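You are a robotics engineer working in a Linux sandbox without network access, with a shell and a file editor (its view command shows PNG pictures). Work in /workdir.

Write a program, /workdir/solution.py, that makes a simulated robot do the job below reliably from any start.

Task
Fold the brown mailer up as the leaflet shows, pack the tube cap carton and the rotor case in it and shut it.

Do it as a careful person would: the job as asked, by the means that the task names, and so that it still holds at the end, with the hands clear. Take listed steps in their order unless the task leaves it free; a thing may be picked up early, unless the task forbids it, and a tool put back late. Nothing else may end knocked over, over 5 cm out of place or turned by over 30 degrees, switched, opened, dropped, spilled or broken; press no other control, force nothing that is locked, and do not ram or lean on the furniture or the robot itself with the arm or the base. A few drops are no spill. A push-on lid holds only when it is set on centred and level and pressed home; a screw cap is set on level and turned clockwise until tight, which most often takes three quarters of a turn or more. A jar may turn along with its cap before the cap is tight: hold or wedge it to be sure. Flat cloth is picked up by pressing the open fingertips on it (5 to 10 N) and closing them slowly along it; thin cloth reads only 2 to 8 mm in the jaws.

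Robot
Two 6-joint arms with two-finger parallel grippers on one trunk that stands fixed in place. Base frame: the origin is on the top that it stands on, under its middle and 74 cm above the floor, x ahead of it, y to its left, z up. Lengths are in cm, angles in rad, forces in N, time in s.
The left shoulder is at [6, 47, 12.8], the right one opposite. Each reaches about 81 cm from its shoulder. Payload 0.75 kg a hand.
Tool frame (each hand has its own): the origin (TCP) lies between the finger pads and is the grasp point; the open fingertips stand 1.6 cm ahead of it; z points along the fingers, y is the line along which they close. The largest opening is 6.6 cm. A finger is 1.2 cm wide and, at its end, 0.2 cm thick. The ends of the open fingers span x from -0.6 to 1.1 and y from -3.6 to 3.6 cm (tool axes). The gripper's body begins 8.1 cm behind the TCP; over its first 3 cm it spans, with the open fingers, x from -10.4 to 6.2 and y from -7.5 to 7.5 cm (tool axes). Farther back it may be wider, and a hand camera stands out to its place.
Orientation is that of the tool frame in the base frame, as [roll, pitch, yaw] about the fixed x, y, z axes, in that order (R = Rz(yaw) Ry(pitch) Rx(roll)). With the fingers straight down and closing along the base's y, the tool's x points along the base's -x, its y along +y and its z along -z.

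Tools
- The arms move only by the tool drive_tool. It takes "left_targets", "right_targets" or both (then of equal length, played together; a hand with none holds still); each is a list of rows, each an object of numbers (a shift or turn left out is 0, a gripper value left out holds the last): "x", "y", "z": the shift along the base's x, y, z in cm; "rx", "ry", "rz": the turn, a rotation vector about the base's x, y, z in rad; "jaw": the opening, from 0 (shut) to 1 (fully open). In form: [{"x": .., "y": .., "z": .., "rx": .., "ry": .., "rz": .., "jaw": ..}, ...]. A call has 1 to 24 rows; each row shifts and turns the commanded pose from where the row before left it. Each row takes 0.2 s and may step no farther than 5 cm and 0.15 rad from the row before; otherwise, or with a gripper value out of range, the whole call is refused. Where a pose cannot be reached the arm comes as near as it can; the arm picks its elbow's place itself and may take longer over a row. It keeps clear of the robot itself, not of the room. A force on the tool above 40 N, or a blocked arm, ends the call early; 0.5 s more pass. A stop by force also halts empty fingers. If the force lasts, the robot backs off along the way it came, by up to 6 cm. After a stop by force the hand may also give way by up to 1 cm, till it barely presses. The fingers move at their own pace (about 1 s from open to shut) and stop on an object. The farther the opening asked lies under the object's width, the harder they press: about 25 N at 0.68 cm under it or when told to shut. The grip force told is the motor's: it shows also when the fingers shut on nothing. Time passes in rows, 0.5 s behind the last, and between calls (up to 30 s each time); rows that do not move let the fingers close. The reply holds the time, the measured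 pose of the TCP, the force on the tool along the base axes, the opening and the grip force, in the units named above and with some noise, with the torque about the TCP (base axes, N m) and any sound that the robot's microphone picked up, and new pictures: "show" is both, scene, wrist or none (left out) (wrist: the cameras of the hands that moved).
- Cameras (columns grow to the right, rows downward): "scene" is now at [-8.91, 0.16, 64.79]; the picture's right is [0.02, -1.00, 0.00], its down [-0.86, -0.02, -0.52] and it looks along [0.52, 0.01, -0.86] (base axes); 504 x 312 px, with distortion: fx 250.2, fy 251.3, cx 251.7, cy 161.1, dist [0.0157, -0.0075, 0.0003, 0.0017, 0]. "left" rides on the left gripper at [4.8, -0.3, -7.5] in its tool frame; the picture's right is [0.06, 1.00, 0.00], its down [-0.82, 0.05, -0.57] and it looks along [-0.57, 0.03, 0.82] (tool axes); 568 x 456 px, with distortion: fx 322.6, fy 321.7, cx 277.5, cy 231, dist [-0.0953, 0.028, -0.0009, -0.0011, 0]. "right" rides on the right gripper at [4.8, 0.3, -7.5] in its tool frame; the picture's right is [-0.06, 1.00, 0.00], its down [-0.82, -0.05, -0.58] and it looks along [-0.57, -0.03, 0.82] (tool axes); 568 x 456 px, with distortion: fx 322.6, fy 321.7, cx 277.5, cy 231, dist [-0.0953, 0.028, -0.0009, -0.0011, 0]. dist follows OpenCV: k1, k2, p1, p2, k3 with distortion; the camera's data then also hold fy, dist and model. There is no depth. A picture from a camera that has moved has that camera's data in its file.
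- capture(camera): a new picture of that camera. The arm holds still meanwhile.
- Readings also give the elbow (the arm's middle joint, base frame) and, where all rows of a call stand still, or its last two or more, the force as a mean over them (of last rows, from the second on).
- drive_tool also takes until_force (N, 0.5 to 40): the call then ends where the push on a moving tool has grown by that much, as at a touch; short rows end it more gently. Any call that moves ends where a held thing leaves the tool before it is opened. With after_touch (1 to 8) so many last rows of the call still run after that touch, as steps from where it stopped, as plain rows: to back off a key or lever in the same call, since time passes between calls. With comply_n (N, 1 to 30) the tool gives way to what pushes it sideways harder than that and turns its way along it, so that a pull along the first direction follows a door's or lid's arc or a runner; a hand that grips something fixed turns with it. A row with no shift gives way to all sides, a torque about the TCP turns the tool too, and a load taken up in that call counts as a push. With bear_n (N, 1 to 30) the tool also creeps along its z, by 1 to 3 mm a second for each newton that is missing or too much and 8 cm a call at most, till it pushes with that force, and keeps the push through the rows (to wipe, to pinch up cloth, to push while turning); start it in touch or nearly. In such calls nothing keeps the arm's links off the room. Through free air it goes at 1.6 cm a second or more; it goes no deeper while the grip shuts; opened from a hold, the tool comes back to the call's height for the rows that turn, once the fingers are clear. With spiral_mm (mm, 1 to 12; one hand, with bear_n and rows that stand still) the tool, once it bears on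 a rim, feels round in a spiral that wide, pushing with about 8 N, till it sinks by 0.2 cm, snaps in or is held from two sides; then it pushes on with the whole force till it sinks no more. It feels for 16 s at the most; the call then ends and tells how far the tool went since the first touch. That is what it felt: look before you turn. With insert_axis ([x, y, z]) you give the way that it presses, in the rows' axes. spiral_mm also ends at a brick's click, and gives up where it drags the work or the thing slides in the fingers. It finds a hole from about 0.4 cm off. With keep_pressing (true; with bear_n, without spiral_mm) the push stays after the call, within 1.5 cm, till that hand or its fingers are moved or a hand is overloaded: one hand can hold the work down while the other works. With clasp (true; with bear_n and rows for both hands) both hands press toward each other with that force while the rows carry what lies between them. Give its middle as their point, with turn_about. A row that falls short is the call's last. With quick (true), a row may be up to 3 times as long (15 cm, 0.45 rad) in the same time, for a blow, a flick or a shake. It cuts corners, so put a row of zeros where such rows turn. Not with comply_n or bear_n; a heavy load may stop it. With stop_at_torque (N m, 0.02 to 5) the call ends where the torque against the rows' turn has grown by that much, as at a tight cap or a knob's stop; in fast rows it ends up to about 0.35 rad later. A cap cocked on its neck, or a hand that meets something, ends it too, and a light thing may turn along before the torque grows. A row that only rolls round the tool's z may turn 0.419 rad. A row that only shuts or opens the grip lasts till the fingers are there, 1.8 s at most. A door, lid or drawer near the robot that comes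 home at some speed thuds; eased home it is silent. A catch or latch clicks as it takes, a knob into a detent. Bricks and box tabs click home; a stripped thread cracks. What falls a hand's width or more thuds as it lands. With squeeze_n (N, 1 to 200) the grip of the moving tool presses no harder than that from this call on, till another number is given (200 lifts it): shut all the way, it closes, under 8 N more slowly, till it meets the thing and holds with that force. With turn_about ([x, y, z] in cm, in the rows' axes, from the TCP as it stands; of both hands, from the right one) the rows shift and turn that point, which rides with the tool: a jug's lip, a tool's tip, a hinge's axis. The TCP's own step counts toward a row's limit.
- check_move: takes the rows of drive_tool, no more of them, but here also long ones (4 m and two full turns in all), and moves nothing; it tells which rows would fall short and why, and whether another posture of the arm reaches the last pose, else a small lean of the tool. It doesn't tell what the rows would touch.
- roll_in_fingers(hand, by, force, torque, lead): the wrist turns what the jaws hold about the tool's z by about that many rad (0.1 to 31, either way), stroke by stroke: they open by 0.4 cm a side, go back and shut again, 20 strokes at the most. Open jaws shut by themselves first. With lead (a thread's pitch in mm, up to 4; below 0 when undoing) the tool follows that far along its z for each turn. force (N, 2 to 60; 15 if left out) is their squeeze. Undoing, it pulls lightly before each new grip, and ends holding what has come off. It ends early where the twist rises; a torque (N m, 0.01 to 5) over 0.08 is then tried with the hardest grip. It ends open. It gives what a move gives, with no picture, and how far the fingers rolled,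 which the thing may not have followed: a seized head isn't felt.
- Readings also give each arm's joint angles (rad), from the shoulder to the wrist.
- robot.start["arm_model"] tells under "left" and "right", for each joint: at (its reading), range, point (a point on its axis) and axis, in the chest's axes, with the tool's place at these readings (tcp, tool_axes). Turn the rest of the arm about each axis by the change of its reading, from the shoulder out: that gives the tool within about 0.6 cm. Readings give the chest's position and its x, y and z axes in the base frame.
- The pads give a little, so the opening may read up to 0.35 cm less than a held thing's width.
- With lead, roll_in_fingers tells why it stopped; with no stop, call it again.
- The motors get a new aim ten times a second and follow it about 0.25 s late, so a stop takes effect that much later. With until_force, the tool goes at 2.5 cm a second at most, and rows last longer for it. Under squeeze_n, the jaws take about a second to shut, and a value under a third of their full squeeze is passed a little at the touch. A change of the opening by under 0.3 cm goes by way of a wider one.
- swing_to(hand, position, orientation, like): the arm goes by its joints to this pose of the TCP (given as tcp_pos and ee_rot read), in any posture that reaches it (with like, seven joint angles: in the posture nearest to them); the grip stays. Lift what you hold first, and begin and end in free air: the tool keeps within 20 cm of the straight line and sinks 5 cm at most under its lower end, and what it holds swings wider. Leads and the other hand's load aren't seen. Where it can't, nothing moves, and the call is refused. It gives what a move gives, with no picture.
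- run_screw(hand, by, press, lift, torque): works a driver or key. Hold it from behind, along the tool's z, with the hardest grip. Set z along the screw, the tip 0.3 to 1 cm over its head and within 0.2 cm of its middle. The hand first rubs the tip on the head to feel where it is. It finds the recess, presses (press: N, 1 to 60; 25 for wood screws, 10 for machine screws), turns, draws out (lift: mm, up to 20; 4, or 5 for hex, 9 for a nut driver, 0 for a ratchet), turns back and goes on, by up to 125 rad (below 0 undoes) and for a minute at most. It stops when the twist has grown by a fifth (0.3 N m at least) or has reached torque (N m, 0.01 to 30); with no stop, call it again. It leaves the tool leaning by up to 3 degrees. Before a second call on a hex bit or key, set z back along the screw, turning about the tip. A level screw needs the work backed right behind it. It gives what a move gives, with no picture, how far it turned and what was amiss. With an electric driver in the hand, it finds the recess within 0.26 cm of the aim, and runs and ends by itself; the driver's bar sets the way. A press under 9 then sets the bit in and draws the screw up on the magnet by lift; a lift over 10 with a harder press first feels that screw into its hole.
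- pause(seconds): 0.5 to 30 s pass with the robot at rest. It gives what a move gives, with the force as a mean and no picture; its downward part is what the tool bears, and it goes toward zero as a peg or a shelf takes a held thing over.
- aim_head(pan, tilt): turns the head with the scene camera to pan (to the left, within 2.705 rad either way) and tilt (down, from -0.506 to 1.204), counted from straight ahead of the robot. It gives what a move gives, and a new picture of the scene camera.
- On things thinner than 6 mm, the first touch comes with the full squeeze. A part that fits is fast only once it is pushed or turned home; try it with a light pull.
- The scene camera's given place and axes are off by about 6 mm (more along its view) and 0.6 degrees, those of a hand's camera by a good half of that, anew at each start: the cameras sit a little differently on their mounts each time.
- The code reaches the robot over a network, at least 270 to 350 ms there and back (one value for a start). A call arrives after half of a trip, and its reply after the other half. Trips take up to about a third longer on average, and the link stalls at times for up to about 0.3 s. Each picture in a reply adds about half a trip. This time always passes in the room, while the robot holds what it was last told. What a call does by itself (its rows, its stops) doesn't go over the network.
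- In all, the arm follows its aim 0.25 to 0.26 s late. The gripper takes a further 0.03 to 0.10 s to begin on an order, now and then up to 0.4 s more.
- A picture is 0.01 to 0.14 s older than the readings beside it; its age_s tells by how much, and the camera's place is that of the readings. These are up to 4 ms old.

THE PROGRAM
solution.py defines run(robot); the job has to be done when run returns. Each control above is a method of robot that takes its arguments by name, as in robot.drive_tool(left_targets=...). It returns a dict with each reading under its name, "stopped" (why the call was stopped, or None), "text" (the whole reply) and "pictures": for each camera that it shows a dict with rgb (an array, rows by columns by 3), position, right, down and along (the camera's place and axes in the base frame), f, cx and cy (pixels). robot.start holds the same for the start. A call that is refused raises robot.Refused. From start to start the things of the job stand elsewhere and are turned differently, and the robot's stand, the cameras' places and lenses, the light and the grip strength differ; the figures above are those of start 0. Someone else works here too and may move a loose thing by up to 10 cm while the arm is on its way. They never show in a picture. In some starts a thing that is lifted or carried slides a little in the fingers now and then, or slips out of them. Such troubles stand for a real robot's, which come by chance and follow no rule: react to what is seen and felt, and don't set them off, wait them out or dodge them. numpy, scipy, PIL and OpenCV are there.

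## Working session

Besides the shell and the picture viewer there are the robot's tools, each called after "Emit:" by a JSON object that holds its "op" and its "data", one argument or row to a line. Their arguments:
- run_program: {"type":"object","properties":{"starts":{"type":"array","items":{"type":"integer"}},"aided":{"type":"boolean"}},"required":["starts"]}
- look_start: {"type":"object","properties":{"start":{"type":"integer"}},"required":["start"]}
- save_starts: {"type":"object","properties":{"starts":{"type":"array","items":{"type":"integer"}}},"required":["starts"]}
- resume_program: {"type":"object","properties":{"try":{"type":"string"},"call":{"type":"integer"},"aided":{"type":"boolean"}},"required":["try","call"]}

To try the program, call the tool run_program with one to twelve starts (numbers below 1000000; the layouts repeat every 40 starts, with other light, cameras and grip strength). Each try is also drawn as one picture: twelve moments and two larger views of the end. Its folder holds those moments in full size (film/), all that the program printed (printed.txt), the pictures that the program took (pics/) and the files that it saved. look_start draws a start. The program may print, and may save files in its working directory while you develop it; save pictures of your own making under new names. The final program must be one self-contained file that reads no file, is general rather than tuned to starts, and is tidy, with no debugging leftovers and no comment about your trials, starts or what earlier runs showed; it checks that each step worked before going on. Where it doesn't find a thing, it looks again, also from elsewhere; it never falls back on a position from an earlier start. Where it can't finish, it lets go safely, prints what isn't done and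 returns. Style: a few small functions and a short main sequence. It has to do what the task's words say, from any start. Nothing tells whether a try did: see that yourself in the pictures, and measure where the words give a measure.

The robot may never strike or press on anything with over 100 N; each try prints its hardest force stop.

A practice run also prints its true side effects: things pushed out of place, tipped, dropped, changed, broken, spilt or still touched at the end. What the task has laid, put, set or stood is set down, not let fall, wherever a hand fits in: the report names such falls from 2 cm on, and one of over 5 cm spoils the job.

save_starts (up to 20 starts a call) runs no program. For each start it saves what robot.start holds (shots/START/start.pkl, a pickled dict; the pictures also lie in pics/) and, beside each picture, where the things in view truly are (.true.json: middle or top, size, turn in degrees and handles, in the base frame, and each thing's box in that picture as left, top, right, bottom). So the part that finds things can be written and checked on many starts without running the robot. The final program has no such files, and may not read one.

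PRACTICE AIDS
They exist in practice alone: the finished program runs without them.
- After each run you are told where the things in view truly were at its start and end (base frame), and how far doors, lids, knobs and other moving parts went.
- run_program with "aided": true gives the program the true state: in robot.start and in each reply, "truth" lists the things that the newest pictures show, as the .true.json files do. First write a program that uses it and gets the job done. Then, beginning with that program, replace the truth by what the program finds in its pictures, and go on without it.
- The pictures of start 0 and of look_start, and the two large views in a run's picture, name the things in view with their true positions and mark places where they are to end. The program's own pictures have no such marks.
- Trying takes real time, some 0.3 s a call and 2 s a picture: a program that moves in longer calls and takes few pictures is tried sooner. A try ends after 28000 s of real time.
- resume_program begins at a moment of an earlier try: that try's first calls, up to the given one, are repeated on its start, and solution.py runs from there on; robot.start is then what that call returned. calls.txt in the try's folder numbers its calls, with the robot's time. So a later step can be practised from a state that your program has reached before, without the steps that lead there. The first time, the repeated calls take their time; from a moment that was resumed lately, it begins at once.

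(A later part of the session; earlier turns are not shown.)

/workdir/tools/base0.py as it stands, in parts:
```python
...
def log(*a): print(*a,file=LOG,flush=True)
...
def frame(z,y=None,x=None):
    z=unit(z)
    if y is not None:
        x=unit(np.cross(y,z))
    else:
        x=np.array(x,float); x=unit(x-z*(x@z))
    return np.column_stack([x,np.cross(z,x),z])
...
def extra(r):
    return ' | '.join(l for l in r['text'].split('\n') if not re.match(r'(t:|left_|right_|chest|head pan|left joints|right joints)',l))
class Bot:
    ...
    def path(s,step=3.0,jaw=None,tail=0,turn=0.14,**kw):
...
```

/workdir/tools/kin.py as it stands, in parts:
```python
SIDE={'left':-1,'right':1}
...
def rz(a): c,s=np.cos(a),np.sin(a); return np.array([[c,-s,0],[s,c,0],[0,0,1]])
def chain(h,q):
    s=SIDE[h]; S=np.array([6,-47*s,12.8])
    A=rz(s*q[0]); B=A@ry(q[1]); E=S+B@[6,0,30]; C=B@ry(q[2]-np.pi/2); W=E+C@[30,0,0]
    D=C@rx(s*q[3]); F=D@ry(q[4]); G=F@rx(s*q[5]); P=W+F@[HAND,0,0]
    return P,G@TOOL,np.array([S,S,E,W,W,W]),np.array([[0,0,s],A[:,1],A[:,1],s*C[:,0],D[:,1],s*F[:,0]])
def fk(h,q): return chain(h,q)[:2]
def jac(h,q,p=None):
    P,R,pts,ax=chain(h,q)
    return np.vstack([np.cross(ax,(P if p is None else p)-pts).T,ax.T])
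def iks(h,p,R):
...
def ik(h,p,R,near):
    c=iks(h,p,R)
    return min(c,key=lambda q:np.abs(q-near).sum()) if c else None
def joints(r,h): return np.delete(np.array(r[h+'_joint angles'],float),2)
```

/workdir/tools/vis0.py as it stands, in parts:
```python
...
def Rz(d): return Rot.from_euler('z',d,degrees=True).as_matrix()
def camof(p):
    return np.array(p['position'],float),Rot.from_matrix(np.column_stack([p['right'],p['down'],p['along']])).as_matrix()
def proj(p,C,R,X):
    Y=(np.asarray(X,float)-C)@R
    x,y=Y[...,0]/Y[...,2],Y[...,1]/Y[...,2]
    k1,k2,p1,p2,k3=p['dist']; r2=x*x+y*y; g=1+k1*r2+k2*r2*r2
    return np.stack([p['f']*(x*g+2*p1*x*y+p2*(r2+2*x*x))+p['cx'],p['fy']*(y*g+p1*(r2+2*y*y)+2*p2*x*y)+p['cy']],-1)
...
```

```bash
cd /workdir; cat > tools/flat.py <<'E'
import sys;sys.path.insert(0,'/workdir/tools')
from vis0 import *
from scipy.ndimage import map_coordinates, gaussian_filter1d
HALF=np.array([(11,1.05),(11,8.0),(10.8,8.05),(10.65,10.2),(9.2,12.7),(5.7,12.7),(5.35,12.35),(5.2,12.35),(5.2,14.25),(4.85,14.25),(4.55,20.5),(0.9,20.5),(0.9,20.7),(-.9,20.7),(-.9,20.5),(-4.55,20.5),(-4.85,14.25),(-5.2,14.25),(-5.2,12.35),(-5.35,12.35),(-5.7,12.7),(-9.2,12.7),(-10.65,10.2),(-10.8,8.05),(-11.3,7.6),(-11.9,9.0),(-12.9,10.3),(-14.2,11.3),(-15.7,12.1),(-18.6,12.1),(-20.4,7.4),(-21.1,7.3),(-21.1,6.9),(-24.6,6.85),(-25.8,6.2),(-26.3,5.0),(-26.3,0)])
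def samples(half,ds=0.5):
    P=[];N=[];I=[]
    for s in (1,-1):
        for i,(a,b) in enumerate(zip(half[:-1]*[1,s],half[1:]*[1,s])):
            L=np.linalg.norm(b-a)
            if L<1.2: continue
            t=(b-a)/L
            for d in np.arange(0.35,L-0.3,ds):
                P.append([*(a+t*d),0.3]);N.append([s*t[1],-s*t[0],0]);I.append((i,d/L))
    return np.array(P),np.array(N),np.array(I)
def measure(p,C,R,P,N,rng):
    g=p['rgb'].astype(np.float32); f=g[...,0]-g[...,1]; lum=g.mean(2); H,W=f.shape
    T=np.cross(N,[0,0,1]);q=proj(p,C,R,P);t=proj(p,C,R,P+T*.1)-q;t/=np.linalg.norm(t,axis=1)[:,None]
    n=t[:,::-1]*[1,-1];n*=np.sign(((proj(p,C,R,P+N*.1)-q)*n).sum(1))[:,None]
    d=np.arange(-rng-5,rng+5.01,0.5)
    X=q[:,None,None]+d[None,:,None,None]*n[:,None,None]+np.arange(-2,3)[None,None,:,None]*t[:,None,None]
    ok=(X[...,0].min((1,2))>0)&(X[...,1].min((1,2))>0)&(X[...,0].max((1,2))<W-1)&(X[...,1].max((1,2))<H-1)&(((P-C)@R)[:,2]>3)
    F=map_coordinates(f,[X[...,1],X[...,0]],order=1).mean(2);Lm=map_coordinates(lum,[X[...,1],X[...,0]],order=1).mean(2)
    G=-gaussian_filter1d(F,2,axis=1,order=1,mode='nearest');k=G[:,10:-10].argmax(1)+10;i=np.arange(len(k))
    a,b,c=G[i,k-1],G[i,k],G[i,k+1];off=d[k]+0.5*np.clip(0.5*(a-c)/(a-2*b+c-1e-9),-1,1)
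    ok&=(F[i,k-8]>0.1*Lm[i,k-8])&(F[i,k+10]<0.02*Lm[i,k+10])&(Lm[i,k+10]>0.55*Lm[i,k-8])&(k>10)&(k<len(d)-11)
    return ok,q+off[:,None]*n,n
def fitflat(p,C0,R0,tcp,half=HALF,rngs=(40,25,12,6,4,3)):
    P,N,I=samples(half);x=np.zeros(6)
    def pose(x):
        D=Rot.from_rotvec(x[3:]).as_matrix();return tcp+x[:3]+D@(C0-tcp),D@R0
    for rng in rngs:
        C,R=pose(x)
        Pz=P.copy();facing=((C-P)*N).sum(1)>0;Pz[facing,2]=0.15
        ok,Q,n=measure(p,C,R,Pz,N,rng)
        f=lambda x:np.r_[((proj(p,*pose(x),Pz[ok])-Q[ok])*n[ok]).sum(1),x[:3]*.3,x[3:]*3]
        s=least_squares(f,x,loss='cauchy',f_scale=max(rng/6,0.6));x=s.x
    cov=np.linalg.inv(s.jac.T@s.jac)
    return x,pose(x),(Pz[ok],N[ok],I[ok],Q[ok],n[ok]),np.median(abs(s.fun[:-6])) if ok.any() else 9,np.sqrt(np.diag(cov))
if __name__=='__main__':
  exec(open('/workdir/tools/kin.py').read())
  out=[]
  for run in ('009_start37','009_start10'):
    st,data=pickle.load(open(f'/workdir/runs/{run}/data.pkl','rb'))
    T={t['name']:t for t in st['truth']};c=np.array(T['brown mailer']['centre'])*[1,1,0];M=Rz(T['brown mailer']['yaw']-90)
    for h,cmd,r in data:
        if not r.get('pictures'): continue
        p=r['pictures'][h];C,R=camof(p);tcp=M.T@(np.array(r[h+'_tcp_pos'])-c)
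        x,ps,obs,med,sd=fitflat(p,M.T@(C-c),M.T@R,tcp)
        Rt=Rot.from_euler('xyz',r[h+'_ee_rot']).as_matrix()
        print(h[0],len(obs[0]),f'{med:.2f}',M@x[:3],np.degrees(M@x[3:]).round(1),'tool',np.degrees(Rt.T@M@x[3:]).round(1),joints(r,h).round(1),sd[:3].max().round(2))
        out.append((run,h,r,c,M,x,ps,obs,med,sd))
  pickle.dump(out,open('/workdir/v/flat.pkl','wb'))
E
python3 tools/flat.py
```

```text
r 161 0.27 [ 0.26  0.6  -0.53] [-1.8 -2.5  0.4] tool [-2.5  1.8 -0.7] [ 0.9  0.6  1.1  0.4  1.3 -2.6] 0.04
r 93 0.06 [ 0.1  -0.41 -0.28] [-1.2 -2.6  1.3] tool [ 2.6 -0.1 -1.6] [1.2 0.2 1.8 0.  1.  0.2] 0.04
r 88 0.14 [ 0.38  0.2  -0.66] [-1.9 -2.5  1.2] tool [-1.   2.6 -1.9] [ 1.1  0.5  1.5  0.6  0.9 -1.8] 0.12
r 79 0.13 [ 0.52 -0.09 -0.3 ] [-1.7 -2.7  0.3] tool [ 2.5  1.9 -0.3] [ 1.2  0.6  1.   0.   1.5 -0.4] 0.18
r 91 0.08 [ 0.04 -0.4  -0.3 ] [-1.2 -2.7  1. ] tool [ 2.8 -0.6 -1.2] [1.3 0.2 1.6 0.  1.2 0.3] 0.07
r 126 0.14 [ 0.39 -0.39 -0.34] [-1.6 -2.4  1.3] tool [ 2.3  1.6 -1.4] [ 1.1  0.3  1.7  0.2  1.1 -0.5] 0.04
r 65 0.08 [-0.6   0.24 -0.24] [-0.7 -2.3  1. ] tool [-0.5 -2.2 -1.3] [ 1.3  0.4  1.5 -0.1  1.2  1.8] 0.16
r 79 0.13 [ 0.06 -0.25 -0.21] [-1.  -2.7  1. ] tool [ 2.6 -0.2 -1.6] [ 1.4  0.4  1.5 -0.1  1.   0.2] 0.11
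r 85 0.09 [-0.04 -0.52 -0.6 ] [-1.9 -2.5  1.1] tool [ 2.7  1.2 -1.5] [ 1.1  0.4  1.6  0.4  1.  -0.3] 0.1
r 92 0.22 [ 0.53  0.52 -0.07] [-1.7 -2.9  1. ] tool [-0.8  2.9 -1.7] [ 1.2  0.5  1.4  0.1  1.  -1.7] 0.11
r 100 0.12 [ 0.42  0.19 -0.4 ] [-2.3 -2.5  1.2] tool [-1.1  3.  -1.6] [ 0.9  0.4  1.6  0.4  1.  -1.9] 0.08
r 81 0.10 [ 0.46 -0.05 -0.21] [-1.8 -2.9  0. ] tool [ 2.1  2.7 -0. ] [ 1.1  0.9  0.6  0.   1.7 -0.8] 0.17
r 88 0.17 [ 0.13  0.57 -0.42] [-1.4 -2.2  1. ] tool [-2.   1.  -1.6] [ 1.   0.4  1.6  0.5  0.9 -2.7] 0.14
r 124 0.17 [ 0.33 -0.4  -0.29] [-1.6 -2.5  1.3] tool [ 2.5  1.4 -1.4] [ 1.1  0.3  1.7  0.1  1.1 -0.4] 0.03
r 88 0.25 [ 0.33  0.43 -0.35] [-1.7 -2.7  1. ] tool [-1.2  2.5 -1.9] [ 1.1  0.5  1.4  0.4  0.8 -1.9] 0.1
r 48 0.33 [ 0.77  0.36 -0.49] [-1.  -2.   0.9] tool [-0.5  2.1 -0.9] [ 1.2  0.5  1.5  0.   1.2 -1.7] 0.24
l 59 0.18 [ 0.44  0.28 -0.18] [ 1.4 -2.1 -0.4] tool [-0.2  2.6  0.4] [ 1.2  0.3  1.6  0.   1.3 -1.2] 0.13
l 100 0.06 [-0.61  0.34 -0.41] [ 2.3 -0.7 -1.1] tool [-1.2  2.3  0.8] [ 0.7  0.3  1.8  0.8  0.9 -0.9] 0.1
l 87 0.06 [-0.7   0.04 -0.38] [ 1.4 -0.8 -1.5] tool [-0.4  1.2  1.8] [ 0.9  0.1  2.1  1.   0.3 -0.9] 0.15
l 81 0.07 [-0.06  0.14 -0.22] [ 1.3 -1.9 -0.5] tool [-1.5  1.4  1.2] [ 1.2  0.2  1.8 -0.1  0.9 -0.5] 0.16
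l 105 0.10 [ 0.07  0.49 -0.43] [ 2.2 -1.1 -0.9] tool [1.2 2.1 0.9] [ 0.8  0.1  2.   0.5  0.9 -1.9] 0.03
l 96 0.08 [-0.62  0.38 -0.46] [ 2.5 -1.  -0.9] tool [-2.1  2.   0.3] [ 0.8  0.4  1.7  0.8  1.1 -0.6] 0.09
l 75 0.10 [-0.15  0.29 -0.29] [ 1.4 -1.4 -0.9] tool [-1.9 -0.3  1. ] [1.  0.1 2.  0.5 1.  0.3] 0.12
l 136 0.12 [-0.31  0.44 -0.37] [ 2.7 -0.7 -0.9] tool [-0.9  2.8  0. ] [ 0.6  0.1  1.9  0.7  1.2 -1.1] 0.08
l 76 0.18 [ 0.11  0.2  -0.23] [ 1.5 -1.6 -0.4] tool [-1.7  1.3  0.6] [ 1.3  0.3  1.5  0.1  1.1 -0.2] 0.17
l 100 0.07 [-0.22  0.15 -0.19] [ 1.3 -1.5 -0.9] tool [-0.6  1.2  1.7] [ 1.1 -0.1  2.2  0.   0.5 -0.7] 0.14
l 90 0.08 [-0.03  0.11 -0.16] [ 1.9 -2.  -0.2] tool [-2.1  1.7  0.3] [ 1.1  0.3  1.6  0.1  1.2 -0.4] 0.1
l 92 0.08 [-0.45  0.3  -0.27] [ 2. -1. -1.] tool [-1.3  1.8  1.2] [ 0.8  0.1  2.   0.6  0.7 -0.7] 0.09
l 49 0.06 [-0.24 -0.08 -0.17] [ 0.6 -1.7 -1.1] tool [-1.  -0.7  1.7] [ 1.2  0.2  1.9 -0.3  0.7  0.5] 0.99
l 133 0.11 [-0.17  0.43 -0.37] [ 2.3 -1.  -1.1] tool [-0.4  2.6  0.8] [ 0.8  0.1  2.   0.6  1.  -1.2] 0.03
l 101 0.16 [ 0.27  0.34 -0.23] [ 1.6 -1.7 -0.6] tool [-0.   2.2  1. ] [ 1.1  0.2  1.8  0.1  0.9 -1.3] 0.05
l 73 0.22 [ 0.45  0.27 -0.07] [ 1.7 -2.1 -0.7] tool [0.5 2.5 0.8] [ 1.1  0.3  1.7  0.   1.1 -1.5] 0.17
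r 0 9.00 [0. 0. 0.] [-0.  0.  0.] tool [-0. -0.  0.] [ 1.   0.4  1.4  0.4  1.2 -2.6] 3.33
r 1 0.00 [ 0.38  0.14 -0.  ] [ 0.7 -1.8 -3.2] tool [2.7 1.9 1.7] [ 1.1  0.3  1.7  0.6  0.8 -1.8] 3.33
r 1 0.92 [ 0.  0. -0.] [ 0.  0. -0.] tool [ 0. -0.  0.] [ 1.3  0.5  1.2  0.   1.4 -0.3] 3.33
r 0 9.00 [0. 0. 0.] [0. 0. 0.] tool [0. 0. 0.] [ 1.3  0.1  1.8 -0.2  0.8  1.5] 3.33
r 0 9.00 [-0.  0.  0.] [0. 0. 0.] tool [-0. -0. -0.] [ 1.2  0.1  1.9  0.2  1.  -0.4] 3.33
r 0 9.00 [0. 0. 0.] [0. 0. 0.] tool [0. 0. 0.] [1.2 0.2 1.7 0.1 1.  0.6] 3.33
r 0 9.00 [0. 0. 0.] [0. 0. 0.] tool [0. 0. 0.] [ 1.4  0.4  1.4  0.   1.4 -0.4] 3.33
r 0 9.00 [0. 0. 0.] [0. 0. 0.] tool [0. 0. 0.] [ 1.3  0.1  1.9 -0.1  0.9  0.2] 3.33
r 1 0.00 [-0.03 -0.01  0.04] [0.2 0.6 0.3] tool [-0.2 -0.7 -0. ] [ 1.   0.3  1.8  0.4  0.9 -1.8] 3.33
r 0 9.00 [0. 0. 0.] [0. 0. 0.] tool [0. 0. 0.] [ 1.2  0.6  1.   0.   1.5 -0.8] 3.33
r 0 9.00 [0. 0. 0.] [0. 0. 0.] tool [0. 0. 0.] [ 1.2  0.2  1.7  0.2  1.  -0.5] 3.33
r 0 9.00 [0. 0. 0.] [0. 0. 0.] tool [0. 0. 0.] [ 0.9  0.2  2.   0.9  1.  -0.9] 3.33
r 0 9.00 [0. 0. 0.] [0. 0. 0.] tool [0. 0. 0.] [ 1.1  0.4  1.5  0.1  1.  -1.2] 3.33
r 0 9.00 [0. 0. 0.] [0. 0. 0.] tool [0. 0. 0.] [1.2 0.3 1.7 0.  1.1 0.6] 3.33
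r 0 9.00 [0. 0. 0.] [0. 0. 0.] tool [0. 0. 0.] [ 1.  -0.1  2.4  1.1  0.5 -1.3] 3.33
r 2 0.06 [-0.04  0.14  0.2 ] [ 2.4  3.2 -1.6] tool [-1.6 -3.   2.7] [ 1.4  0.4  1.4 -0.2  1.1 -0.6] 3.33
l 40 0.09 [-0.28 -0.23  0.72] [-0.   0.7  1.5] tool [ 0.   0.6 -1.6] [ 1.2  0.2  1.8 -0.1  1.   1. ] 1.11
l 92 0.14 [0.03 0.64 0.35] [0.5 1.1 1.4] tool [ 0.2 -0.4 -1.8] [ 1.1  0.5  1.5  0.6  1.  -1.9] 0.13
l 65 0.08 [-0.39  0.05  0.65] [0.5 0.5 1.6] tool [-0.   0.4 -1.7] [1.2 0.5 1.4 0.1 1.2 0.2] 0.1
l 123 0.12 [-0.24  0.49  0.31] [0.1 1.3 1.3] tool [ 0.5  0.  -1.8] [ 1.2 -0.1  2.3  0.5  0.4 -0.8] 0.04
l 110 0.19 [-0.25  0.2   0.55] [0.3 1.2 1.5] tool [ 0.   0.4 -1.9] [1.3 0.  2.  0.3 0.6 0.3] 0.14
l 112 0.16 [-0.15  0.51  0.39] [0.3 1.2 1.3] tool [ 0.5 -0.5 -1.7] [ 1.   0.1  2.   0.6  1.  -1.3] 0.05
l 45 0.10 [-0.12 -0.17  0.52] [0.2 1.1 1.8] tool [-0.2  0.8 -1.9] [ 1.3  0.3  1.7 -0.1  0.9  1. ] 0.86
l 69 0.12 [-0.21  0.07  0.46] [0.4 0.7 1.5] tool [ 0.5  0.6 -1.5] [ 1.4  0.5  1.3 -0.   1.3  0.2] 0.19
l 122 0.13 [0.22 0.71 0.05] [-0.1  1.3  1.4] tool [-0.4 -0.2 -1.9] [ 0.9  0.1  2.   0.7  0.8 -2.9] 0.08
l 80 0.12 [-0.16  0.48  0.47] [0.2 1.5 1.2] tool [ 0.5 -0.  -1.8] [ 1.2  0.1  2.   0.8  0.6 -0.7] 0.15
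l 78 0.10 [-0.3   0.38  0.29] [0.1 1.  1.3] tool [ 0.5  0.2 -1.6] [ 1.2  0.2  1.8  0.1  0.8 -0.4] 0.15
l 123 0.15 [-0.14  0.6   0.4 ] [0.3 0.9 1.4] tool [ 0.5 -0.3 -1.6] [ 1.1  0.1  1.9  0.2  1.  -1.5] 0.05
l 104 0.10 [-0.21  0.14  0.64] [0.5 1.2 1.3] tool [ 0.6  0.4 -1.7] [ 1.   0.3  1.7  0.5  1.1 -0.4] 0.14
l 157 0.18 [0.09 0.57 0.47] [0.3 0.6 1.3] tool [ 0.4 -0.5 -1.3] [ 1.1  0.5  1.1  0.   1.5 -1.8] 0.07
l 55 0.12 [ 0.05 -0.35  0.46] [0.4 0.3 1.7] tool [-0.5  0.1 -1.7] [ 1.3  0.6  1.2 -0.   1.4  1.6] 0.24
l 156 0.14 [-0.01  0.68  0.11] [-0.1  1.2  1.3] tool [ 0.  -0.4 -1.8] [ 0.9 -0.   2.1  0.5  0.8 -2.3] 0.05
```

```bash
cd /workdir; sed -i 's|g=p\[.rgb.\].astype(np.float32); f=g\[...,0\]-g\[...,1\]; lum=g.mean(2); H,W=f.shape|g=p["rgb"].astype(np.float32); lum=g.mean(2); rr=(g[...,0]/(g[...,1]+1))[lum>70]; th=np.percentile(rr,[10,90]).mean(); f=g[...,0]-th*g[...,1]; H,W=f.shape|; s|>0.1\*Lm\[i,k-8\])&(F\[i,k+10\]<0.02\*Lm|>0.04*Lm[i,k-8])\&(F[i,k+10]<-0.02*Lm|' tools/flat.py; python3 tools/flat.py | sed -n '33,48p' | cut -c1-70; cat > tools/calib.py <<'E'
import sys;sys.path.insert(0,'/workdir/tools')
from flat import *
exec(open('/workdir/tools/kin.py').read())
out=pickle.load(open('/workdir/v/flat.pkl','rb'))
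def grav(h,q):
    P,R,pts,ax=chain(h,q)
    ms=[((pts[1]+pts[2])/2,0.8,2),((pts[2]+pts[3])/2,0.8,3),(P-12*R[:,2]-1.5*R[:,0],0.9,6)]
    t=np.zeros(6)
    for p,m,n in ms: t[:n]+=np.cross(ax,(p-pts)/100)[:n,2]*-9.81*m
    return t
for run in ('009_start37','009_start10'):
  for h in SIDE:
    D=[o for o in out if o[0]==run and o[1]==h and len(o[7][0])>40]
    pre=[]
    for _,_,r,c,M,x,ps,obs,med,sd in D:
        p=np.array(r[h+'_tcp_pos']);R=Rot.from_euler('xyz',r[h+'_ee_rot']).as_matrix();q=ik(h,p,R,joints(r,h))
        C,Rc=camof(r['pictures'][h]); pre.append((q,R.T@(C-p),R.T@Rc,grav(h,q)))
    mt=np.mean([a[1] for a in pre],0);mR=Rot.from_matrix([a[2] for a in pre]).mean().as_matrix()
    for mode in (0,1):
      def cam(x,k):
        q,_,_,g=pre[k];p,R=fk(h,q+x[:6]+mode*x[15:21]*g)
        C=p+R@(mt+x[6:9]);Rc=R@Rot.from_rotvec(x[9:12]).as_matrix()@mR
        M=D[k][4]@rz(x[14]);return M.T@(C-D[k][3]-[x[12],x[13],0]),M.T@Rc
      def f(x):
        e=[((proj(d[2]['pictures'][h],*cam(x,k),d[7][0])-d[7][3])*d[7][4]).sum(1) for k,d in enumerate(D)]
        return np.r_[np.concatenate(e),x[:6]*30,x[6:9]*3,x[9:12]*100,x[12:14]*200,x[14]*1000,x[15:]*50]
      s=least_squares(f,np.zeros(21),loss='soft_l1');x=s.x
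      E=[]
      for k,d in enumerate(D):
        C,R=cam(x,k);C1,R1=d[6];t=mR.T@(np.array([0,0,1.6])-mt)
        if d[9][:3].max()<0.15:E.append(C+R@t-C1-R1@t)
      print(run,h,len(D),mode,'px',np.median(abs(s.fun)).round(2),'dq',np.degrees(x[:6]),'mount',x[6:9],np.degrees(x[9:12]),'g',np.degrees(x[15:]),'tip sd',np.sqrt(np.mean(np.square(E),0)))
E
python3 tools/calib.py
```

```text
r 114 0.10 [-0.24  0.47  0.13] [ 0.6  1.4 -5.4] tool [1.9 0.7 5.3] [ 1
r 75 0.09 [-0.04  0.56  0.24] [ 0.7  2.6 -5.3] tool [ 1.7 -0.8  5.6] [
r 82 0.08 [-0.52  0.32 -0.06] [ 2.1  0.9 -5.3] tool [-0.6 -2.3  5.2] [
r 51 0.06 [-0.53  0.28 -0.07] [ 3.6  1.1 -5. ] tool [-2.5  0.1  5.7] [
r 86 0.13 [-0.39  0.49 -0.08] [ 1.9  1.2 -5.8] tool [-0.5 -2.4  5.7] [
r 35 0.07 [ 0.52  0.18 -0.37] [ 3.1  2.5 -4. ] tool [-3.7 -0.1  4.3] [
r 71 0.07 [-0.38  0.5  -0.13] [ 1.9  1.3 -5.1] tool [-0.9 -2.3  5. ] [
r 65 0.08 [-0.43  0.34 -0.13] [ 3.3  1.3 -5. ] tool [-1.3 -2.1  5.6] [
r 90 0.10 [-0.2   0.45  0.14] [ 1.1  1.6 -5.7] tool [ 2.  -0.6  5.6] [
r 72 0.07 [-0.46  0.33 -0.03] [ 2.2  0.6 -5.1] tool [ 0.3 -2.4  5.1] [
r 88 0.10 [-0.35  0.45  0.1 ] [ 1.9  1.9 -5.5] tool [-0.  -2.3  5.6] [
r 89 0.11 [-0.08  0.47  0.09] [-0.5  2.  -5.6] tool [ 0.6 -2.3  5.5] [
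r 88 0.08 [-0.33  0.47  0.04] [ 2.   1.5 -5.4] tool [ 1.2 -1.8  5.5] [
r 34 0.10 [-0.51  0.27 -0.2 ] [ 2.9 -0.2 -5.1] tool [-2.3 -1.8  5.1] [
r 91 0.08 [0.15 0.29 0.09] [ 0.6  2.7 -5.8] tool [ 1.5 -1.5  6.1] [ 1.
r 69 0.11 [-0.43  0.43 -0.03] [ 3.1  2.  -4.8] tool [ 0.1 -2.2  5.6] [
009_start37 left 16 0 px 0.4 dq [ 0.63  0.74 -0.48 -2.33  0.12  1.02] mount [ 0.23 -0.28 -0.2 ] [-0.1   0.26 -0.03] g [0. 0. 0. 0. 0. 0.] tip sd [0.08 0.09 0.09]
009_start37 left 16 1 px 0.3 dq [ 0.75  0.89 -1.63 -2.62 -0.07  1.08] mount [ 0.23 -0.25 -0.28] [-0.    0.26 -0.04] g [ 0.   -0.02  0.35 -0.76 -0.29 -1.07] tip sd [0.07 0.08 0.09]
009_start37 right 16 0 px 0.38 dq [ 0.85  0.48 -0.06 -2.71 -0.32  0.26] mount [ 0.36 -0.32 -0.17] [0.09 0.48 0.09] g [0. 0. 0. 0. 0. 0.] tip sd [0.07 0.06 0.08]
009_start37 right 16 1 px 0.37 dq [ 0.93  0.91 -1.07 -2.8  -0.35  0.26] mount [ 0.39 -0.32 -0.23] [0.09 0.48 0.09] g [ 0.   -0.04  0.24 -0.32 -0.56 -1.21] tip sd [0.06 0.07 0.08]
009_start10 left 15 0 px 0.3 dq [-0.45 -0.25  0.31  0.55  0.19  1.18] mount [ 0.05 -0.42 -0.38] [ 0.11  0.03 -0.03] g [0. 0. 0. 0. 0. 0.] tip sd [0.06 0.05 0.08]
009_start10 left 15 1 px 0.28 dq [-0.42 -0.19 -0.23  0.51  0.18  1.2 ] mount [ 0.06 -0.41 -0.4 ] [ 0.12  0.02 -0.03] g [ 0.   -0.01  0.15 -0.11 -0.14  0.41] tip sd [0.06 0.05 0.08]
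009_start10 right 14 0 px 0.24 dq [ 0.31 -0.42  0.18  1.23 -1.52  4.44] mount [ 0.11 -0.03  0.36] [-0.11 -0.23  0.17] g [0. 0. 0. 0. 0. 0.] tip sd [0.03 0.03 0.03]
009_start10 right 14 1 px 0.22 dq [ 0.18 -0.99  0.8   1.39 -1.51  4.5 ] mount [0.08 0.01 0.41] [-0.03 -0.17  0.16] g [-0.    0.04 -0.09  0.5  -0.05  1.36] tip sd [0.03 0.04 0.03]
```

```bash
cd /workdir; cat > tools/ident.py <<'E'
import pickle,numpy as np
from scipy.spatial.transform import Rotation as Rot
from scipy.optimize import least_squares
np.set_printoptions(precision=2,suppress=True,linewidth=200)
exec(open('/workdir/tools/kin.py').read())
DOWN=np.diag([-1,1,-1.])
def feats(h,q):
    P,R,pts,ax=chain(h,q)
    def t(p,n):
        o=np.zeros(6);o[:n]=np.cross(ax,(p-pts))[:n,2];return -o/100
    W=pts[3]
    return np.array([t(pts[2],2),t(W,3),t(W+20*R[:,2],6)-t(W,6),t(W-5*R[:,0],6)-t(W,6)]).T
D=[]
for run in ('009_start37','009_start10'):
  st,data=pickle.load(open(f'/workdir/runs/{run}/data.pkl','rb'))
  for h in SIDE:
    R0=Rot.from_euler('xyz',st[h+'_ee_rot']).as_matrix(); fix=R0.T@DOWN;prev=None;rows=[]
    for hh,cmd,r in data:
        if hh!=h: continue
        p=np.array(r[h+'_tcp_pos']);R=Rot.from_euler('xyz',r[h+'_ee_rot']).as_matrix()
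        q=ik(h,p,R,joints(r,h));qc=ik(h,cmd[0],cmd[1]@fix,q)
        if prev is not None: rows.append((qc-q,qc-prev,feats(h,q),np.linalg.inv(jac(h,q))[:,:3],q))
        prev=qc
    D.append([np.array(a) for a in zip(*rows)])
def res(x):
    o=[]
    for k,(E,dq,F,Ji,q) in enumerate(D):
        g=F@x[:4]
        e=E+Ji@x[22+3*k:25+3*k]-(-g*x[4:10]+np.sign(dq)*(x[10:16]+x[16:22]*abs(g)))/1000
        o.append(np.where(abs(dq)>0.05,e,np.nan))
    return np.vstack(o)*1000
x0=np.r_[5,15,6,3,np.ones(6),np.ones(6)*5,np.zeros(6),np.zeros(12)]
s=least_squares(lambda x:np.r_[np.nan_to_num(res(x)).ravel(),(x[:4]-x0[:4])*[1,100,1,1],x[[4,16]]],x0,loss='soft_l1',f_scale=2);x=s.x
print('mass',x[:4],'\nsag',x[4:10],'\ndead',x[10:16],'\ndeadload',x[16:22],'\noff',x[22:],'\nres',np.nanstd(res(x),0))
R=res(x);n=0
for d in D: print(np.nanmean(R[n:n+len(d[0])]*np.sign(d[1]),0),np.nanmean(R[n:n+len(d[0])],0));n+=len(d[0])
E
python3 tools/ident.py
```

```text
mass [ 5.87 15.    5.72  0.  ] 
sag [      0.         2.44       1.52       0.85      -0.09 -459671.74] 
dead [  2.02  -2.4  -20.15   5.47   2.49   2.58] 
deadload [     0.        2.15      6.54     -5.82      5.02 238041.03] 
off [ 0.14  0.11  0.65  0.17 -0.01  0.62  0.01  0.08  0.64 -0.06 -0.06  0.93] 
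res [2.8  3.6  5.24 5.19 5.56 6.  ]
[ 0.05  0.06 -1.84  0.44 -0.02 -1.44] [-3.37  0.84  0.79 -2.91 -1.74  3.03]
[-0.86  0.   -1.89  0.98 -1.11 -1.24] [-1.76  0.03 -1.25  0.06 -2.96  1.79]
[-0.18  0.2   2.5   0.16  0.55  0.81] [-1.52  0.43  1.57  0.99  0.01  3.82]
[ 1.05  0.07  0.3  -0.95 -1.   -0.44] [-0.21 -0.87 -1.1  -0.87  0.18  1.45]
```

```bash
cd /workdir; cat tools/base0.py tools/kin.py - > solution.py <<'E'
def run(robot):
    b=Bot(robot)
    rng=np.random.default_rng(2)
    data=[]
    def jmove(h,q,**kw):
        q0=ik(h,*b.cmd[h],joints(b.last,h))
        n=max(2,int(np.ceil(np.abs(q-q0).max()/0.09)))
        r=b.path(**{h:[fk(h,q0+(q-q0)*k/n) for k in range(1,n+1)]},step=4.9,turn=0.149,**kw)
        data.append((h,q,q0,r)); return r
    for h in SIDE:
        p=[25,-35*SIDE[h],22]
        b.last=robot.swing_to(hand=h,position=p,orientation=[np.pi,0,np.pi]); log(extra(b.last)); b.cmd[h]=(np.array(p,float),DOWN)
    log(robot.check_move(right_targets=[{'x':-25,'y':30,'z':-15}])['text'])
    log(robot.check_move(right_targets=[{'x':0,'y':65,'z':0}])['text'])
    for h in ('right','left'):
        s=SIDE[h]; home=ik(h,*b.cmd[h],joints(b.last,h))
        n=0
        while n<10:
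            el=np.radians(rng.uniform(20,90)); az=s*np.radians(rng.uniform(20,140))
            z=np.array([np.cos(el)*np.cos(az),np.cos(el)*np.sin(az),-np.sin(el)])
            R=frame(z,x=[-np.cos(az),-np.sin(az),-0.01])@rz(rng.uniform(-1.7,1.7))
            p=np.array([rng.uniform(15,35),-s*rng.uniform(-5,25),rng.uniform(11,18)])
            q=iks(h,p,R)
            if not q or q[0][4]<0.35 or abs(q[0][3])>1.4 or (p-20*z)[0]<14 or q[0][2]<0.6: continue
            n+=1
            d=rng.choice([-1,1],6)*[.04,.05,.05,.06,.06,.06]
            jmove(h,q[0]-d,tail=1);jmove(h,q[0],tail=1);jmove(h,q[0]+d,tail=1);jmove(h,q[0],tail=1)
        jmove(h,home)
    pickle.dump((robot.start,data),open('data.pkl','wb'))
E
```

```text
(no output)
```

Emit:
{"op": "run_program", "data": {
  "starts": [37,10],
  "aided": true
}}

```text
start 37: the program ran to its end; ended at 202 s after 94 calls; force stops 0; side effects: none; picture: runs/010_start37/film.png
truly, at the start (base frame, cm): brown mailer middle [22.7, 2.4, 0.2], turned 95.0 degrees; tube cap carton middle [18.8, 30.3, 0.9], turned 23.0 degrees; brown mailer inside top [22.3, 2.3, 0.3], turned 95.0 degrees; rotor case middle [18.2, -29.6, 0.9], turned 30.0 degrees; brown mailer left wall top middle [24.0, -12.2, 0.2], turned to -0.0 degrees (shut 90.0, open 0.0); brown mailer left outer wall middle [23.7, -8.9, 0.2], turned to -0.0 degrees (shut 90.0, open 0.0); brown mailer left inner wall middle [24.3, -15.3, 0.2], turned to -0.0 degrees (shut 90.0, open 0.0); brown mailer left front ear middle [31.6, -7.1, 0.2], turned to -0.0 degrees (shut 90.0, open 0.0); brown mailer left back ear middle [15.7, -8.6, 0.2], turned to 0.0 degrees (shut 90.0, open 0.0); brown mailer front wall middle [30.7, 3.1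, 0.2], turned to 0.0 degrees (shut 90.0, open 0.0); brown mailer right front ear middle [29.7, 13.3, 0.2], turned to -0.0 degrees (shut 90.0, open 0.0); brown mailer back wall middle [14.6, 1.6, 0.2], turned to -0.0 degrees (shut 90.0, open 0.0); brown mailer right outer wall middle [21.7, 13.6, 0.2], turned to -0.0 degrees (shut 90.0, open 0.0); brown mailer right wall top middle [21.4, 16.9, 0.2], turned to -0.0 degrees (shut 90.0, open 0.0); brown mailer right inner wall middle [21.1, 20.1, 0.2], turned to -0.0 degrees (shut 90.0, open 0.0); brown mailer left lid wing middle [7.6, -8.4, 0.2], turned to 0.0 degrees (shut 90.0, open 0.0)
truly, at the end (base frame, cm): brown mailer middle [22.7, 2.4, 0.2], turned 95.0 degrees; tube cap carton middle [18.8, 30.3, 0.9], turned 23.0 degrees; brown mailer inside top [22.3, 2.3, 0.3], turned 95.0 degrees; rotor case middle [18.2, -29.6, 0.9], turned 30.0 degrees; brown mailer right inner wall middle [21.1, 20.1, 0.2], turned to -0.0 degrees (shut 90.0, open 0.0); brown mailer right wall top middle [21.4, 16.9, 0.2], turned to -0.0 degrees (shut 90.0, open 0.0); brown mailer left inner wall middle [24.3, -15.3, 0.2], turned to -0.0 degrees (shut 90.0, open 0.0); brown mailer right outer wall middle [21.7, 13.6, 0.2], turned to -0.0 degrees (shut 90.0, open 0.0); brown mailer right front ear middle [29.7, 13.3, 0.2], turned to -0.0 degrees (shut 90.0, open 0.0); brown mailer left wall top middle [24.0, -12.2, 0.2], turned to -0.0 degrees (shut 90.0, open 0.0); brown mailer right back ear middle [13.8, 11.8, 0.2], turned to 0.0 degrees (shut 90.0, open 0.0); brown mailer left outer wall middle [23.7, -8.9, 0.2], turned to -0.0 degrees (shut 90.0, open 0.0); brown mailer left back ear middle [15.7, -8.6, 0.2], turned to 0.0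 degrees (shut 90.0, open 0.0); brown mailer left front ear middle [31.6, -7.1, 0.2], turned to -0.0 degrees (shut 90.0, open 0.0); brown mailer right lid wing middle [5.8, 10.2, 0.2], turned to 0.0 degrees (shut 90.0, open 0.0); brown mailer left lid wing middle [7.6, -8.4, 0.2], turned to 0.0 degrees (shut 90.0, open 0.0)
truly, parts that move: brown mailer left wall top turns from 90 (shut) to 0 (open) degrees: -0 at the start, -0 to -0 on the way, -0 at the end; brown mailer left outer wall turns from 90 (shut) to 0 (open) degrees: -0 at the start, -0 to -0 on the way, -0 at the end; brown mailer left inner wall turns from 90 (shut) to 0 (open) degrees: -0 at the start, -0 to -0 on the way, -0 at the end; brown mailer left front ear turns from 90 (shut) to 0 (open) degrees: -0 at the start, -0 to -0 on the way, -0 at the end; brown mailer left back ear turns from 90 (shut) to 0 (open) degrees: 0 at the start, 0 to 0 on the way, 0 at the end; brown mailer front wall turns from 90 (shut) to 0 (open) degrees: 0 at the start, 0 to 0 on the way, 0 at the end; brown mailer right front ear turns from 90 (shut) to 0 (open) degrees: -0 at the start, -0 to -0 on the way, -0 at the end; brown mailer back wall turns from 90 (shut) to 0 (open) degrees: -0 at the start, -0 to -0 on the way, -0 at the end

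start 10: the program ran to its end; ended at 201 s after 94 calls; force stops 0; side effects: none; picture: runs/010_start10/film.png
truly, at the start (base frame, cm): brown mailer middle [18.0, -0.1, 0.2], turned 111.0 degrees; tube cap carton middle [20.0, 29.5, 0.9], turned -12.0 degrees; brown mailer inside top [17.6, -0.3, 0.3], turned 111.0 degrees; rotor case middle [5.2, -26.1, 0.9], turned -104.0 degrees; brown mailer left front ear middle [29.1, -6.9, 0.2], turned to -0.0 degrees (shut 90.0, open 0.0); brown mailer right front ear middle [21.7, 12.3, 0.2], turned to -0.0 degrees (shut 90.0, open 0.0); brown mailer left wall top middle [23.2, -13.8, 0.2], turned to -0.0 degrees (shut 90.0, open 0.0); brown mailer left outer wall middle [22.0, -10.7, 0.2], turned to -0.0 degrees (shut 90.0, open 0.0); brown mailer left inner wall middle [24.3, -16.7, 0.2], turned to -0.0 degrees (shut 90.0, open 0.0); brown mailer front wall middle [25.5, 2.8, 0.2], turned to 0.0 degrees (shut 90.0, open 0.0); brown mailer right outer wall middle [13.9, 10.4, 0.2], turned to -0.0 degrees (shut 90.0, open 0.0); brown mailer left back ear middle [14.2, -12.5, 0.2], turned to 0.0 degrees (shut 90.0, open 0.0); brown mailer right wall top middle [12.8, 13.5, 0.2], turned to -0.0 degrees (shut 90.0, open 0.0); brown mailer right inner wall middle [11.6, 16.5, 0.2], turned to -0.0 degrees (shut 90.0, open 0.0); brown mailer back wall middle [10.4, -3.0, 0.2], turned to -0.0 degrees (shut 90.0, open 0.0); brown mailer right back ear middle [6.9, 6.6, 0.2], turned to 0.0 degrees (shut 90.0, open 0.0)
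truly, at the end (base frame, cm): brown mailer middle [18.0, -0.1, 0.2], turned 111.0 degrees; tube cap carton middle [20.0, 29.5, 0.9], turned -12.0 degrees; brown mailer inside top [17.6, -0.3, 0.3], turned 111.0 degrees; rotor case middle [5.2, -26.1, 0.9], turned -104.0 degrees; brown mailer left inner wall middle [24.3, -16.7, 0.2], turned to -0.0 degrees (shut 90.0, open 0.0); brown mailer left wall top middle [23.2, -13.8, 0.2], turned to -0.0 degrees (shut 90.0, open 0.0); brown mailer right inner wall middle [11.6, 16.5, 0.2], turned to -0.0 degrees (shut 90.0, open 0.0); brown mailer right front ear middle [21.7, 12.3, 0.2], turned to -0.0 degrees (shut 90.0, open 0.0); brown mailer right wall top middle [12.8, 13.5, 0.2], turned to -0.0 degrees (shut 90.0, open 0.0); brown mailer left outer wall middle [22.0, -10.7, 0.2], turned to -0.0 degrees (shut 90.0, open 0.0); brown mailer left back ear middle [14.2, -12.5, 0.2], turned to 0.0 degrees (shut 90.0, open 0.0); brown mailer right outer wall middle [13.9, 10.4, 0.2], turned to -0.0 degrees (shut 90.0, open 0.0); brown mailer left lid wing middle [6.3, -14.6, 0.2], turned to 0.0 degrees (shut 90.0, open 0.0); brown mailer left front ear middle [29.1, -6.9, 0.2], turned to -0.0 degrees (shut 90.0, open 0.0); brown mailer front wall middle [25.5, 2.8, 0.2], turned to 0.0 degrees (shut 90.0, open 0.0); brown mailer right back ear middle [6.9, 6.6, 0.2], turned to 0.0 degrees (shut 90.0, open 0.0)
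truly, parts that move: brown mailer left front ear turns from 90 (shut) to 0 (open) degrees: -0 at the start, -0 to -0 on the way, -0 at the end; brown mailer right front ear turns from 90 (shut) to 0 (open) degrees: -0 at the start, -0 to -0 on the way, -0 at the end; brown mailer left wall top turns from 90 (shut) to 0 (open) degrees: -0 at the start, -0 to -0 on the way, -0 at the end; brown mailer left outer wall turns from 90 (shut) to 0 (open) degrees: -0 at the start, -0 to -0 on the way, -0 at the end; brown mailer left inner wall turns from 90 (shut) to 0 (open) degrees: -0 at the start, -0 to -0 on the way, -0 at the end; brown mailer front wall turns from 90 (shut) to 0 (open) degrees: 0 at the start, 0 to 0 on the way, 0 at the end; brown mailer right outer wall turns from 90 (shut) to 0 (open) degrees: -0 at the start, -0 to -0 on the way, -0 at the end; brown mailer left back ear turns from 90 (shut) to 0 (open) degrees: 0 at the start, 0 to 0 on the way, 0 at the end
```

```bash
cd /workdir; head -8 runs/010_start37/log.txt | cut -c1-500; cat > tools/ident2.py <<'E'
import pickle,numpy as np
from scipy.spatial.transform import Rotation as Rot
np.set_printoptions(precision=1,suppress=True,linewidth=200)
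exec(open('/workdir/tools/kin.py').read())
def feats(h,q):
    P,R,pts,ax=chain(h,q)
    def t(p,n):
        o=np.zeros(6);o[:n]=np.cross(ax,(p-pts))[:n,2];return -o/100
    W=pts[3]
    return np.array([t(pts[2],2),t(W,3),t(W+10*R[:,2],6)-t(W,6),t(W-5*R[:,0],6)-t(W,6)]).T
ALL=[]
for run in ('010_start37','010_start10'):
  st,data=pickle.load(open(f'/workdir/runs/{run}/data.pkl','rb'))
  for h in SIDE:
    D=[d for d in data if d[0]==h];print(run,h)
    for k in range(0,40,4):
        E=[]
        for _,qc,q0,r in (D[k+1],D[k+3]):
            p=np.array(r[h+'_tcp_pos']);R=Rot.from_euler('xyz',r[h+'_ee_rot']).as_matrix()
            E.append((qc-ik(h,p,R,qc))*1000)
        sag=(E[0]+E[1])/2;dead=(E[0]-E[1])/2*np.sign(q0-qc)
        ALL.append((run,h,qc,sag,dead,feats(h,qc)))
        if k<20: print('  sag',sag,'dead',dead,'g',feats(h,qc)@[8,12,9,2])
pickle.dump(ALL,open('/workdir/v/fric.pkl','wb'))
E
python3 tools/ident2.py
```

```text
right hand would fall short: row 1 (row 1: the arm would meet the robot's body; short by 3.9 cm and 0.0 rad; no clear posture reaches the last pose from here)
right hand would fall short: row 1 (row 1: the arm is stretched; short by 27.3 cm and 0.0 rad; no clear posture reaches the last pose from here)
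12 r to [ 24.34 -23.09  13.83] err [-0.07 -0.02  0.01] [-0.  0.  0.] F [0.1, -0.5, 3.2] w 6.59 
13 r to [ 27.66 -24.02  15.78] err [-0.43 -0.15 -1.13] [-1.  2. -0.] F [0.2, 1.0, -2.4] w 6.59 
15 r to [ 30.84 -25.27  18.23] err [-0.39 -0.17 -1.18] [-1.  2.  0.] F [1.1, 0.3, -3.4] w 6.59 
16 r to [ 27.66 -24.02  15.78] err [ 0.11 -0.24 -0.1 ] [-0. -0.  0.] F [0.8, 0.4, 2.7] w 6.59 
010_start37 left
  sag [ -1.4 -11.   -5.    3.   -2.8  -3.1] dead [4.6 4.8 9.1 2.3 3.5 2.4] g [ 0.   2.8  3.6 -0.2  0.1 -0. ]
  sag [ -2.5 -15.2 -12.7   0.    3.    2. ] dead [ 2.3 15.7  1.4  2.9 -1.1  1.1] g [ 0.   6.3  3.7 -0.3  0.3  0. ]
  sag [ -0.4 -14.8  -4.9   1.4  -4.   -1.6] dead [ 2.3 11.1  6.6  0.1  5.3  7.7] g [ 0.   4.7  3.5 -0.   0.2 -0. ]
  sag [  0.2 -16.4  -6.2   1.9  -0.7  -2. ] dead [ 2.  13.5  3.   3.4  0.7 -0. ] g [ 0.   5.6  3.7 -0.3  0.2  0. ]
  sag [ -0.8 -17.1  -8.2  -1.9  -1.3   1.5] dead [-1.4  7.3  0.7  2.8  5.6  3.3] g [0.  6.9 3.7 0.1 0.1 0. ]
010_start37 right
  sag [  2.2  -9.2 -10.6   2.7   1.9   3.3] dead [ 5.1  9.9  8.   0.9 -1.6  5.8] g [ 0.   3.2  3.4 -0.6 -0.1 -0. ]
  sag [ -1.6  -5.1 -10.    3.7  -1.3  -5. ] dead [ 5.5  7.9  4.   6.9  1.1 -4.6] g [ 0.   3.3  3.3 -0.5 -0.1  0. ]
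  sag [ -0.9 -14.9  -4.9   6.5  -0.8  -3.4] dead [ 2.3 14.5  5.1  3.2  3.2  6.2] g [ 0.   6.   3.1 -0.7 -0.4  0. ]
  sag [ -0.8 -18.5  -5.3   4.8  -1.4  -1.8] dead [ 1.7 13.7  6.1  1.2  0.9  1.4] g [ 0.   6.3  3.5 -0.6 -0.1  0. ]
  sag [  1.3 -16.6 -10.1   5.5  -1.2  -1.4] dead [ 1.9 14.7  7.3  5.   1.9  1.8] g [ 0.   6.9  3.3 -0.6 -0.2  0. ]
010_start10 left
  sag [ -1.4 -12.1  -6.2   0.9  -2.2   0.8] dead [-1.5  5.4 13.   6.   5.9  7.9] g [ 0.   2.8  3.6 -0.2  0.1 -0. ]
  sag [  5.  -19.   -3.1   0.9  -7.4   2.6] dead [-0.3 13.4  8.3  2.5  5.4  0.5] g [ 0.   6.3  3.7 -0.3  0.3  0. ]
  sag [ -0.9 -15.1  -6.5  -1.   -1.6  -1.7] dead [ 1.2  9.1 10.8  2.5 -0.6  1.2] g [ 0.   4.7  3.5 -0.   0.2 -0. ]
  sag [  0.2 -18.3  -5.5   2.8  -3.9  -1.4] dead [ 3.2 10.8  4.9  2.5  0.4  4.4] g [ 0.   5.6  3.7 -0.3  0.2  0. ]
  sag [ -2.5 -12.2 -17.4   1.    2.8  -3.2] dead [ 4.1 14.1  9.3  0.3  1.  -1. ] g [0.  6.9 3.7 0.1 0.1 0. ]
010_start10 right
  sag [-2.8 -9.9 -3.2  8.5 -2.  -6.4] dead [-1.8  5.7 10.4  1.9  3.5  0.3] g [ 0.   3.2  3.4 -0.6 -0.1 -0. ]
  sag [ 1.8 -6.  -7.1  4.  -2.6  0.4] dead [2.9 8.7 7.6 2.  0.9 1.2] g [ 0.   3.3  3.3 -0.5 -0.1  0. ]
  sag [ -0.4 -14.   -8.8   6.4   3.4  -3.8] dead [-0.3  8.7 17.2  5.6  9.7 -2. ] g [ 0.   6.   3.1 -0.7 -0.4  0. ]
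  sag [ -0.4 -14.1 -10.1   4.1   1.8  -3.6] dead [ 1.9 12.3  9.8  3.2  2.   2. ] g [ 0.   6.3  3.5 -0.6 -0.1  0. ]
  sag [ -1.1 -21.6   0.9   7.3  -2.   -6.8] dead [ 4.6 15.8  5.7  2.5 -1.3  5.2] g [ 0.   6.9  3.3 -0.6 -0.2  0. ]
```

```bash
cd /workdir; cat > tools/ident3.py <<'E'
import pickle,numpy as np
from scipy.spatial.transform import Rotation as Rot
from scipy.optimize import least_squares
np.set_printoptions(precision=2,suppress=True,linewidth=200)
exec(open('/workdir/tools/kin.py').read())
def feats(h,q):
    P,R,pts,ax=chain(h,q)
    def t(p,n):
        o=np.zeros(6);o[:n]=np.cross(ax,(p-pts))[:n,2];return -o/100
    W=pts[3]
    return np.array([t(pts[2],2),t(W,3),t(W+10*R[:,2],6)-t(W,6),t(W-5*R[:,0],6)-t(W,6)]).T
rows=[];G=[]
for run in ('010_start37','010_start10'):
  st,data=pickle.load(open(f'/workdir/runs/{run}/data.pkl','rb'))
  for h in SIDE:
    for k,(hh,qc,q0,r) in enumerate([d for d in data if d[0]==h]):
        if abs(qc-q0).min()<0.03: continue
        p=np.array(r[h+'_tcp_pos']);R=Rot.from_euler('xyz',r[h+'_ee_rot']).as_matrix()
        q=ik(h,p,R,qc)
        rows.append((qc-q,np.sign(qc-q0),feats(h,q),jac(h,q),qc-joints(r,h)));G.append((run,h,k%4))
E,S,F,J,E2=map(np.array,zip(*rows))
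def model(x):
    g=F@np.r_[x[0],12,x[1],x[2]]
    return (-g*np.r_[0,x[3:7],0]+S*(x[7:13]+abs(g)*np.r_[0,x[13:15],0,0,0]))/1000
def res(x): return np.einsum('nij,nj->ni',J,E-model(x))*[1,1,1,20,20,20]
x0=np.r_[8,9,2,3,2,8,8,2,3,3,3,3,3,1,1]
s=least_squares(lambda x:np.r_[res(x).ravel(),(x-x0)[:3]*.05],x0,loss='soft_l1',f_scale=.2);x=s.x
print(x);print(res(x).std(0),'raw',res(x*0).std(0));print('joint res',((E-model(x))*1000).std(0),((E2-model(x))*1000).std(0))
for key in sorted(set(g[:2] for g in G)):
    m=np.array([g[:2]==key for g in G]);print(key,res(x)[m].mean(0),res(x)[m].std(0),((E-model(x))*S)[m].mean(0)*1000)
E
python3 tools/ident3.py
```

```text
[ 6.63  9.1   1.57  2.66  2.44  7.56  2.52  1.67  3.45 11.82  2.49  3.11  2.71  1.45 -1.17]
[0.1  0.09 0.08 0.05 0.04 0.05] raw [0.19 0.25 0.54 0.4  0.2  0.07]
joint res [2.89 3.53 4.59 3.33 3.75 4.49] [2.91 3.63 4.73 3.68 3.82 4.75]
('010_start10', 'left') [ 0.01  0.   -0.01 -0.03 -0.02  0.  ] [0.11 0.09 0.09 0.04 0.05 0.04] [ 0.67 -0.47  0.49  1.79 -1.12  0.75]
('010_start10', 'right') [-0.01 -0.01 -0.02  0.02 -0.01  0.02] [0.13 0.11 0.1  0.05 0.04 0.06] [-0.24 -0.    1.56  0.3  -0.71 -0.17]
('010_start37', 'left') [ 0.01  0.02 -0.02 -0.01 -0.01 -0.01] [0.08 0.06 0.07 0.05 0.04 0.04] [ 0.15 -0.56 -1.78  0.45 -0.38  0.37]
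('010_start37', 'right') [ 0.02 -0.01  0.    0.01 -0.02  0.01] [0.07 0.08 0.06 0.06 0.05 0.04] [ 0.56  0.52 -0.22  0.89  0.39  0.53]
```

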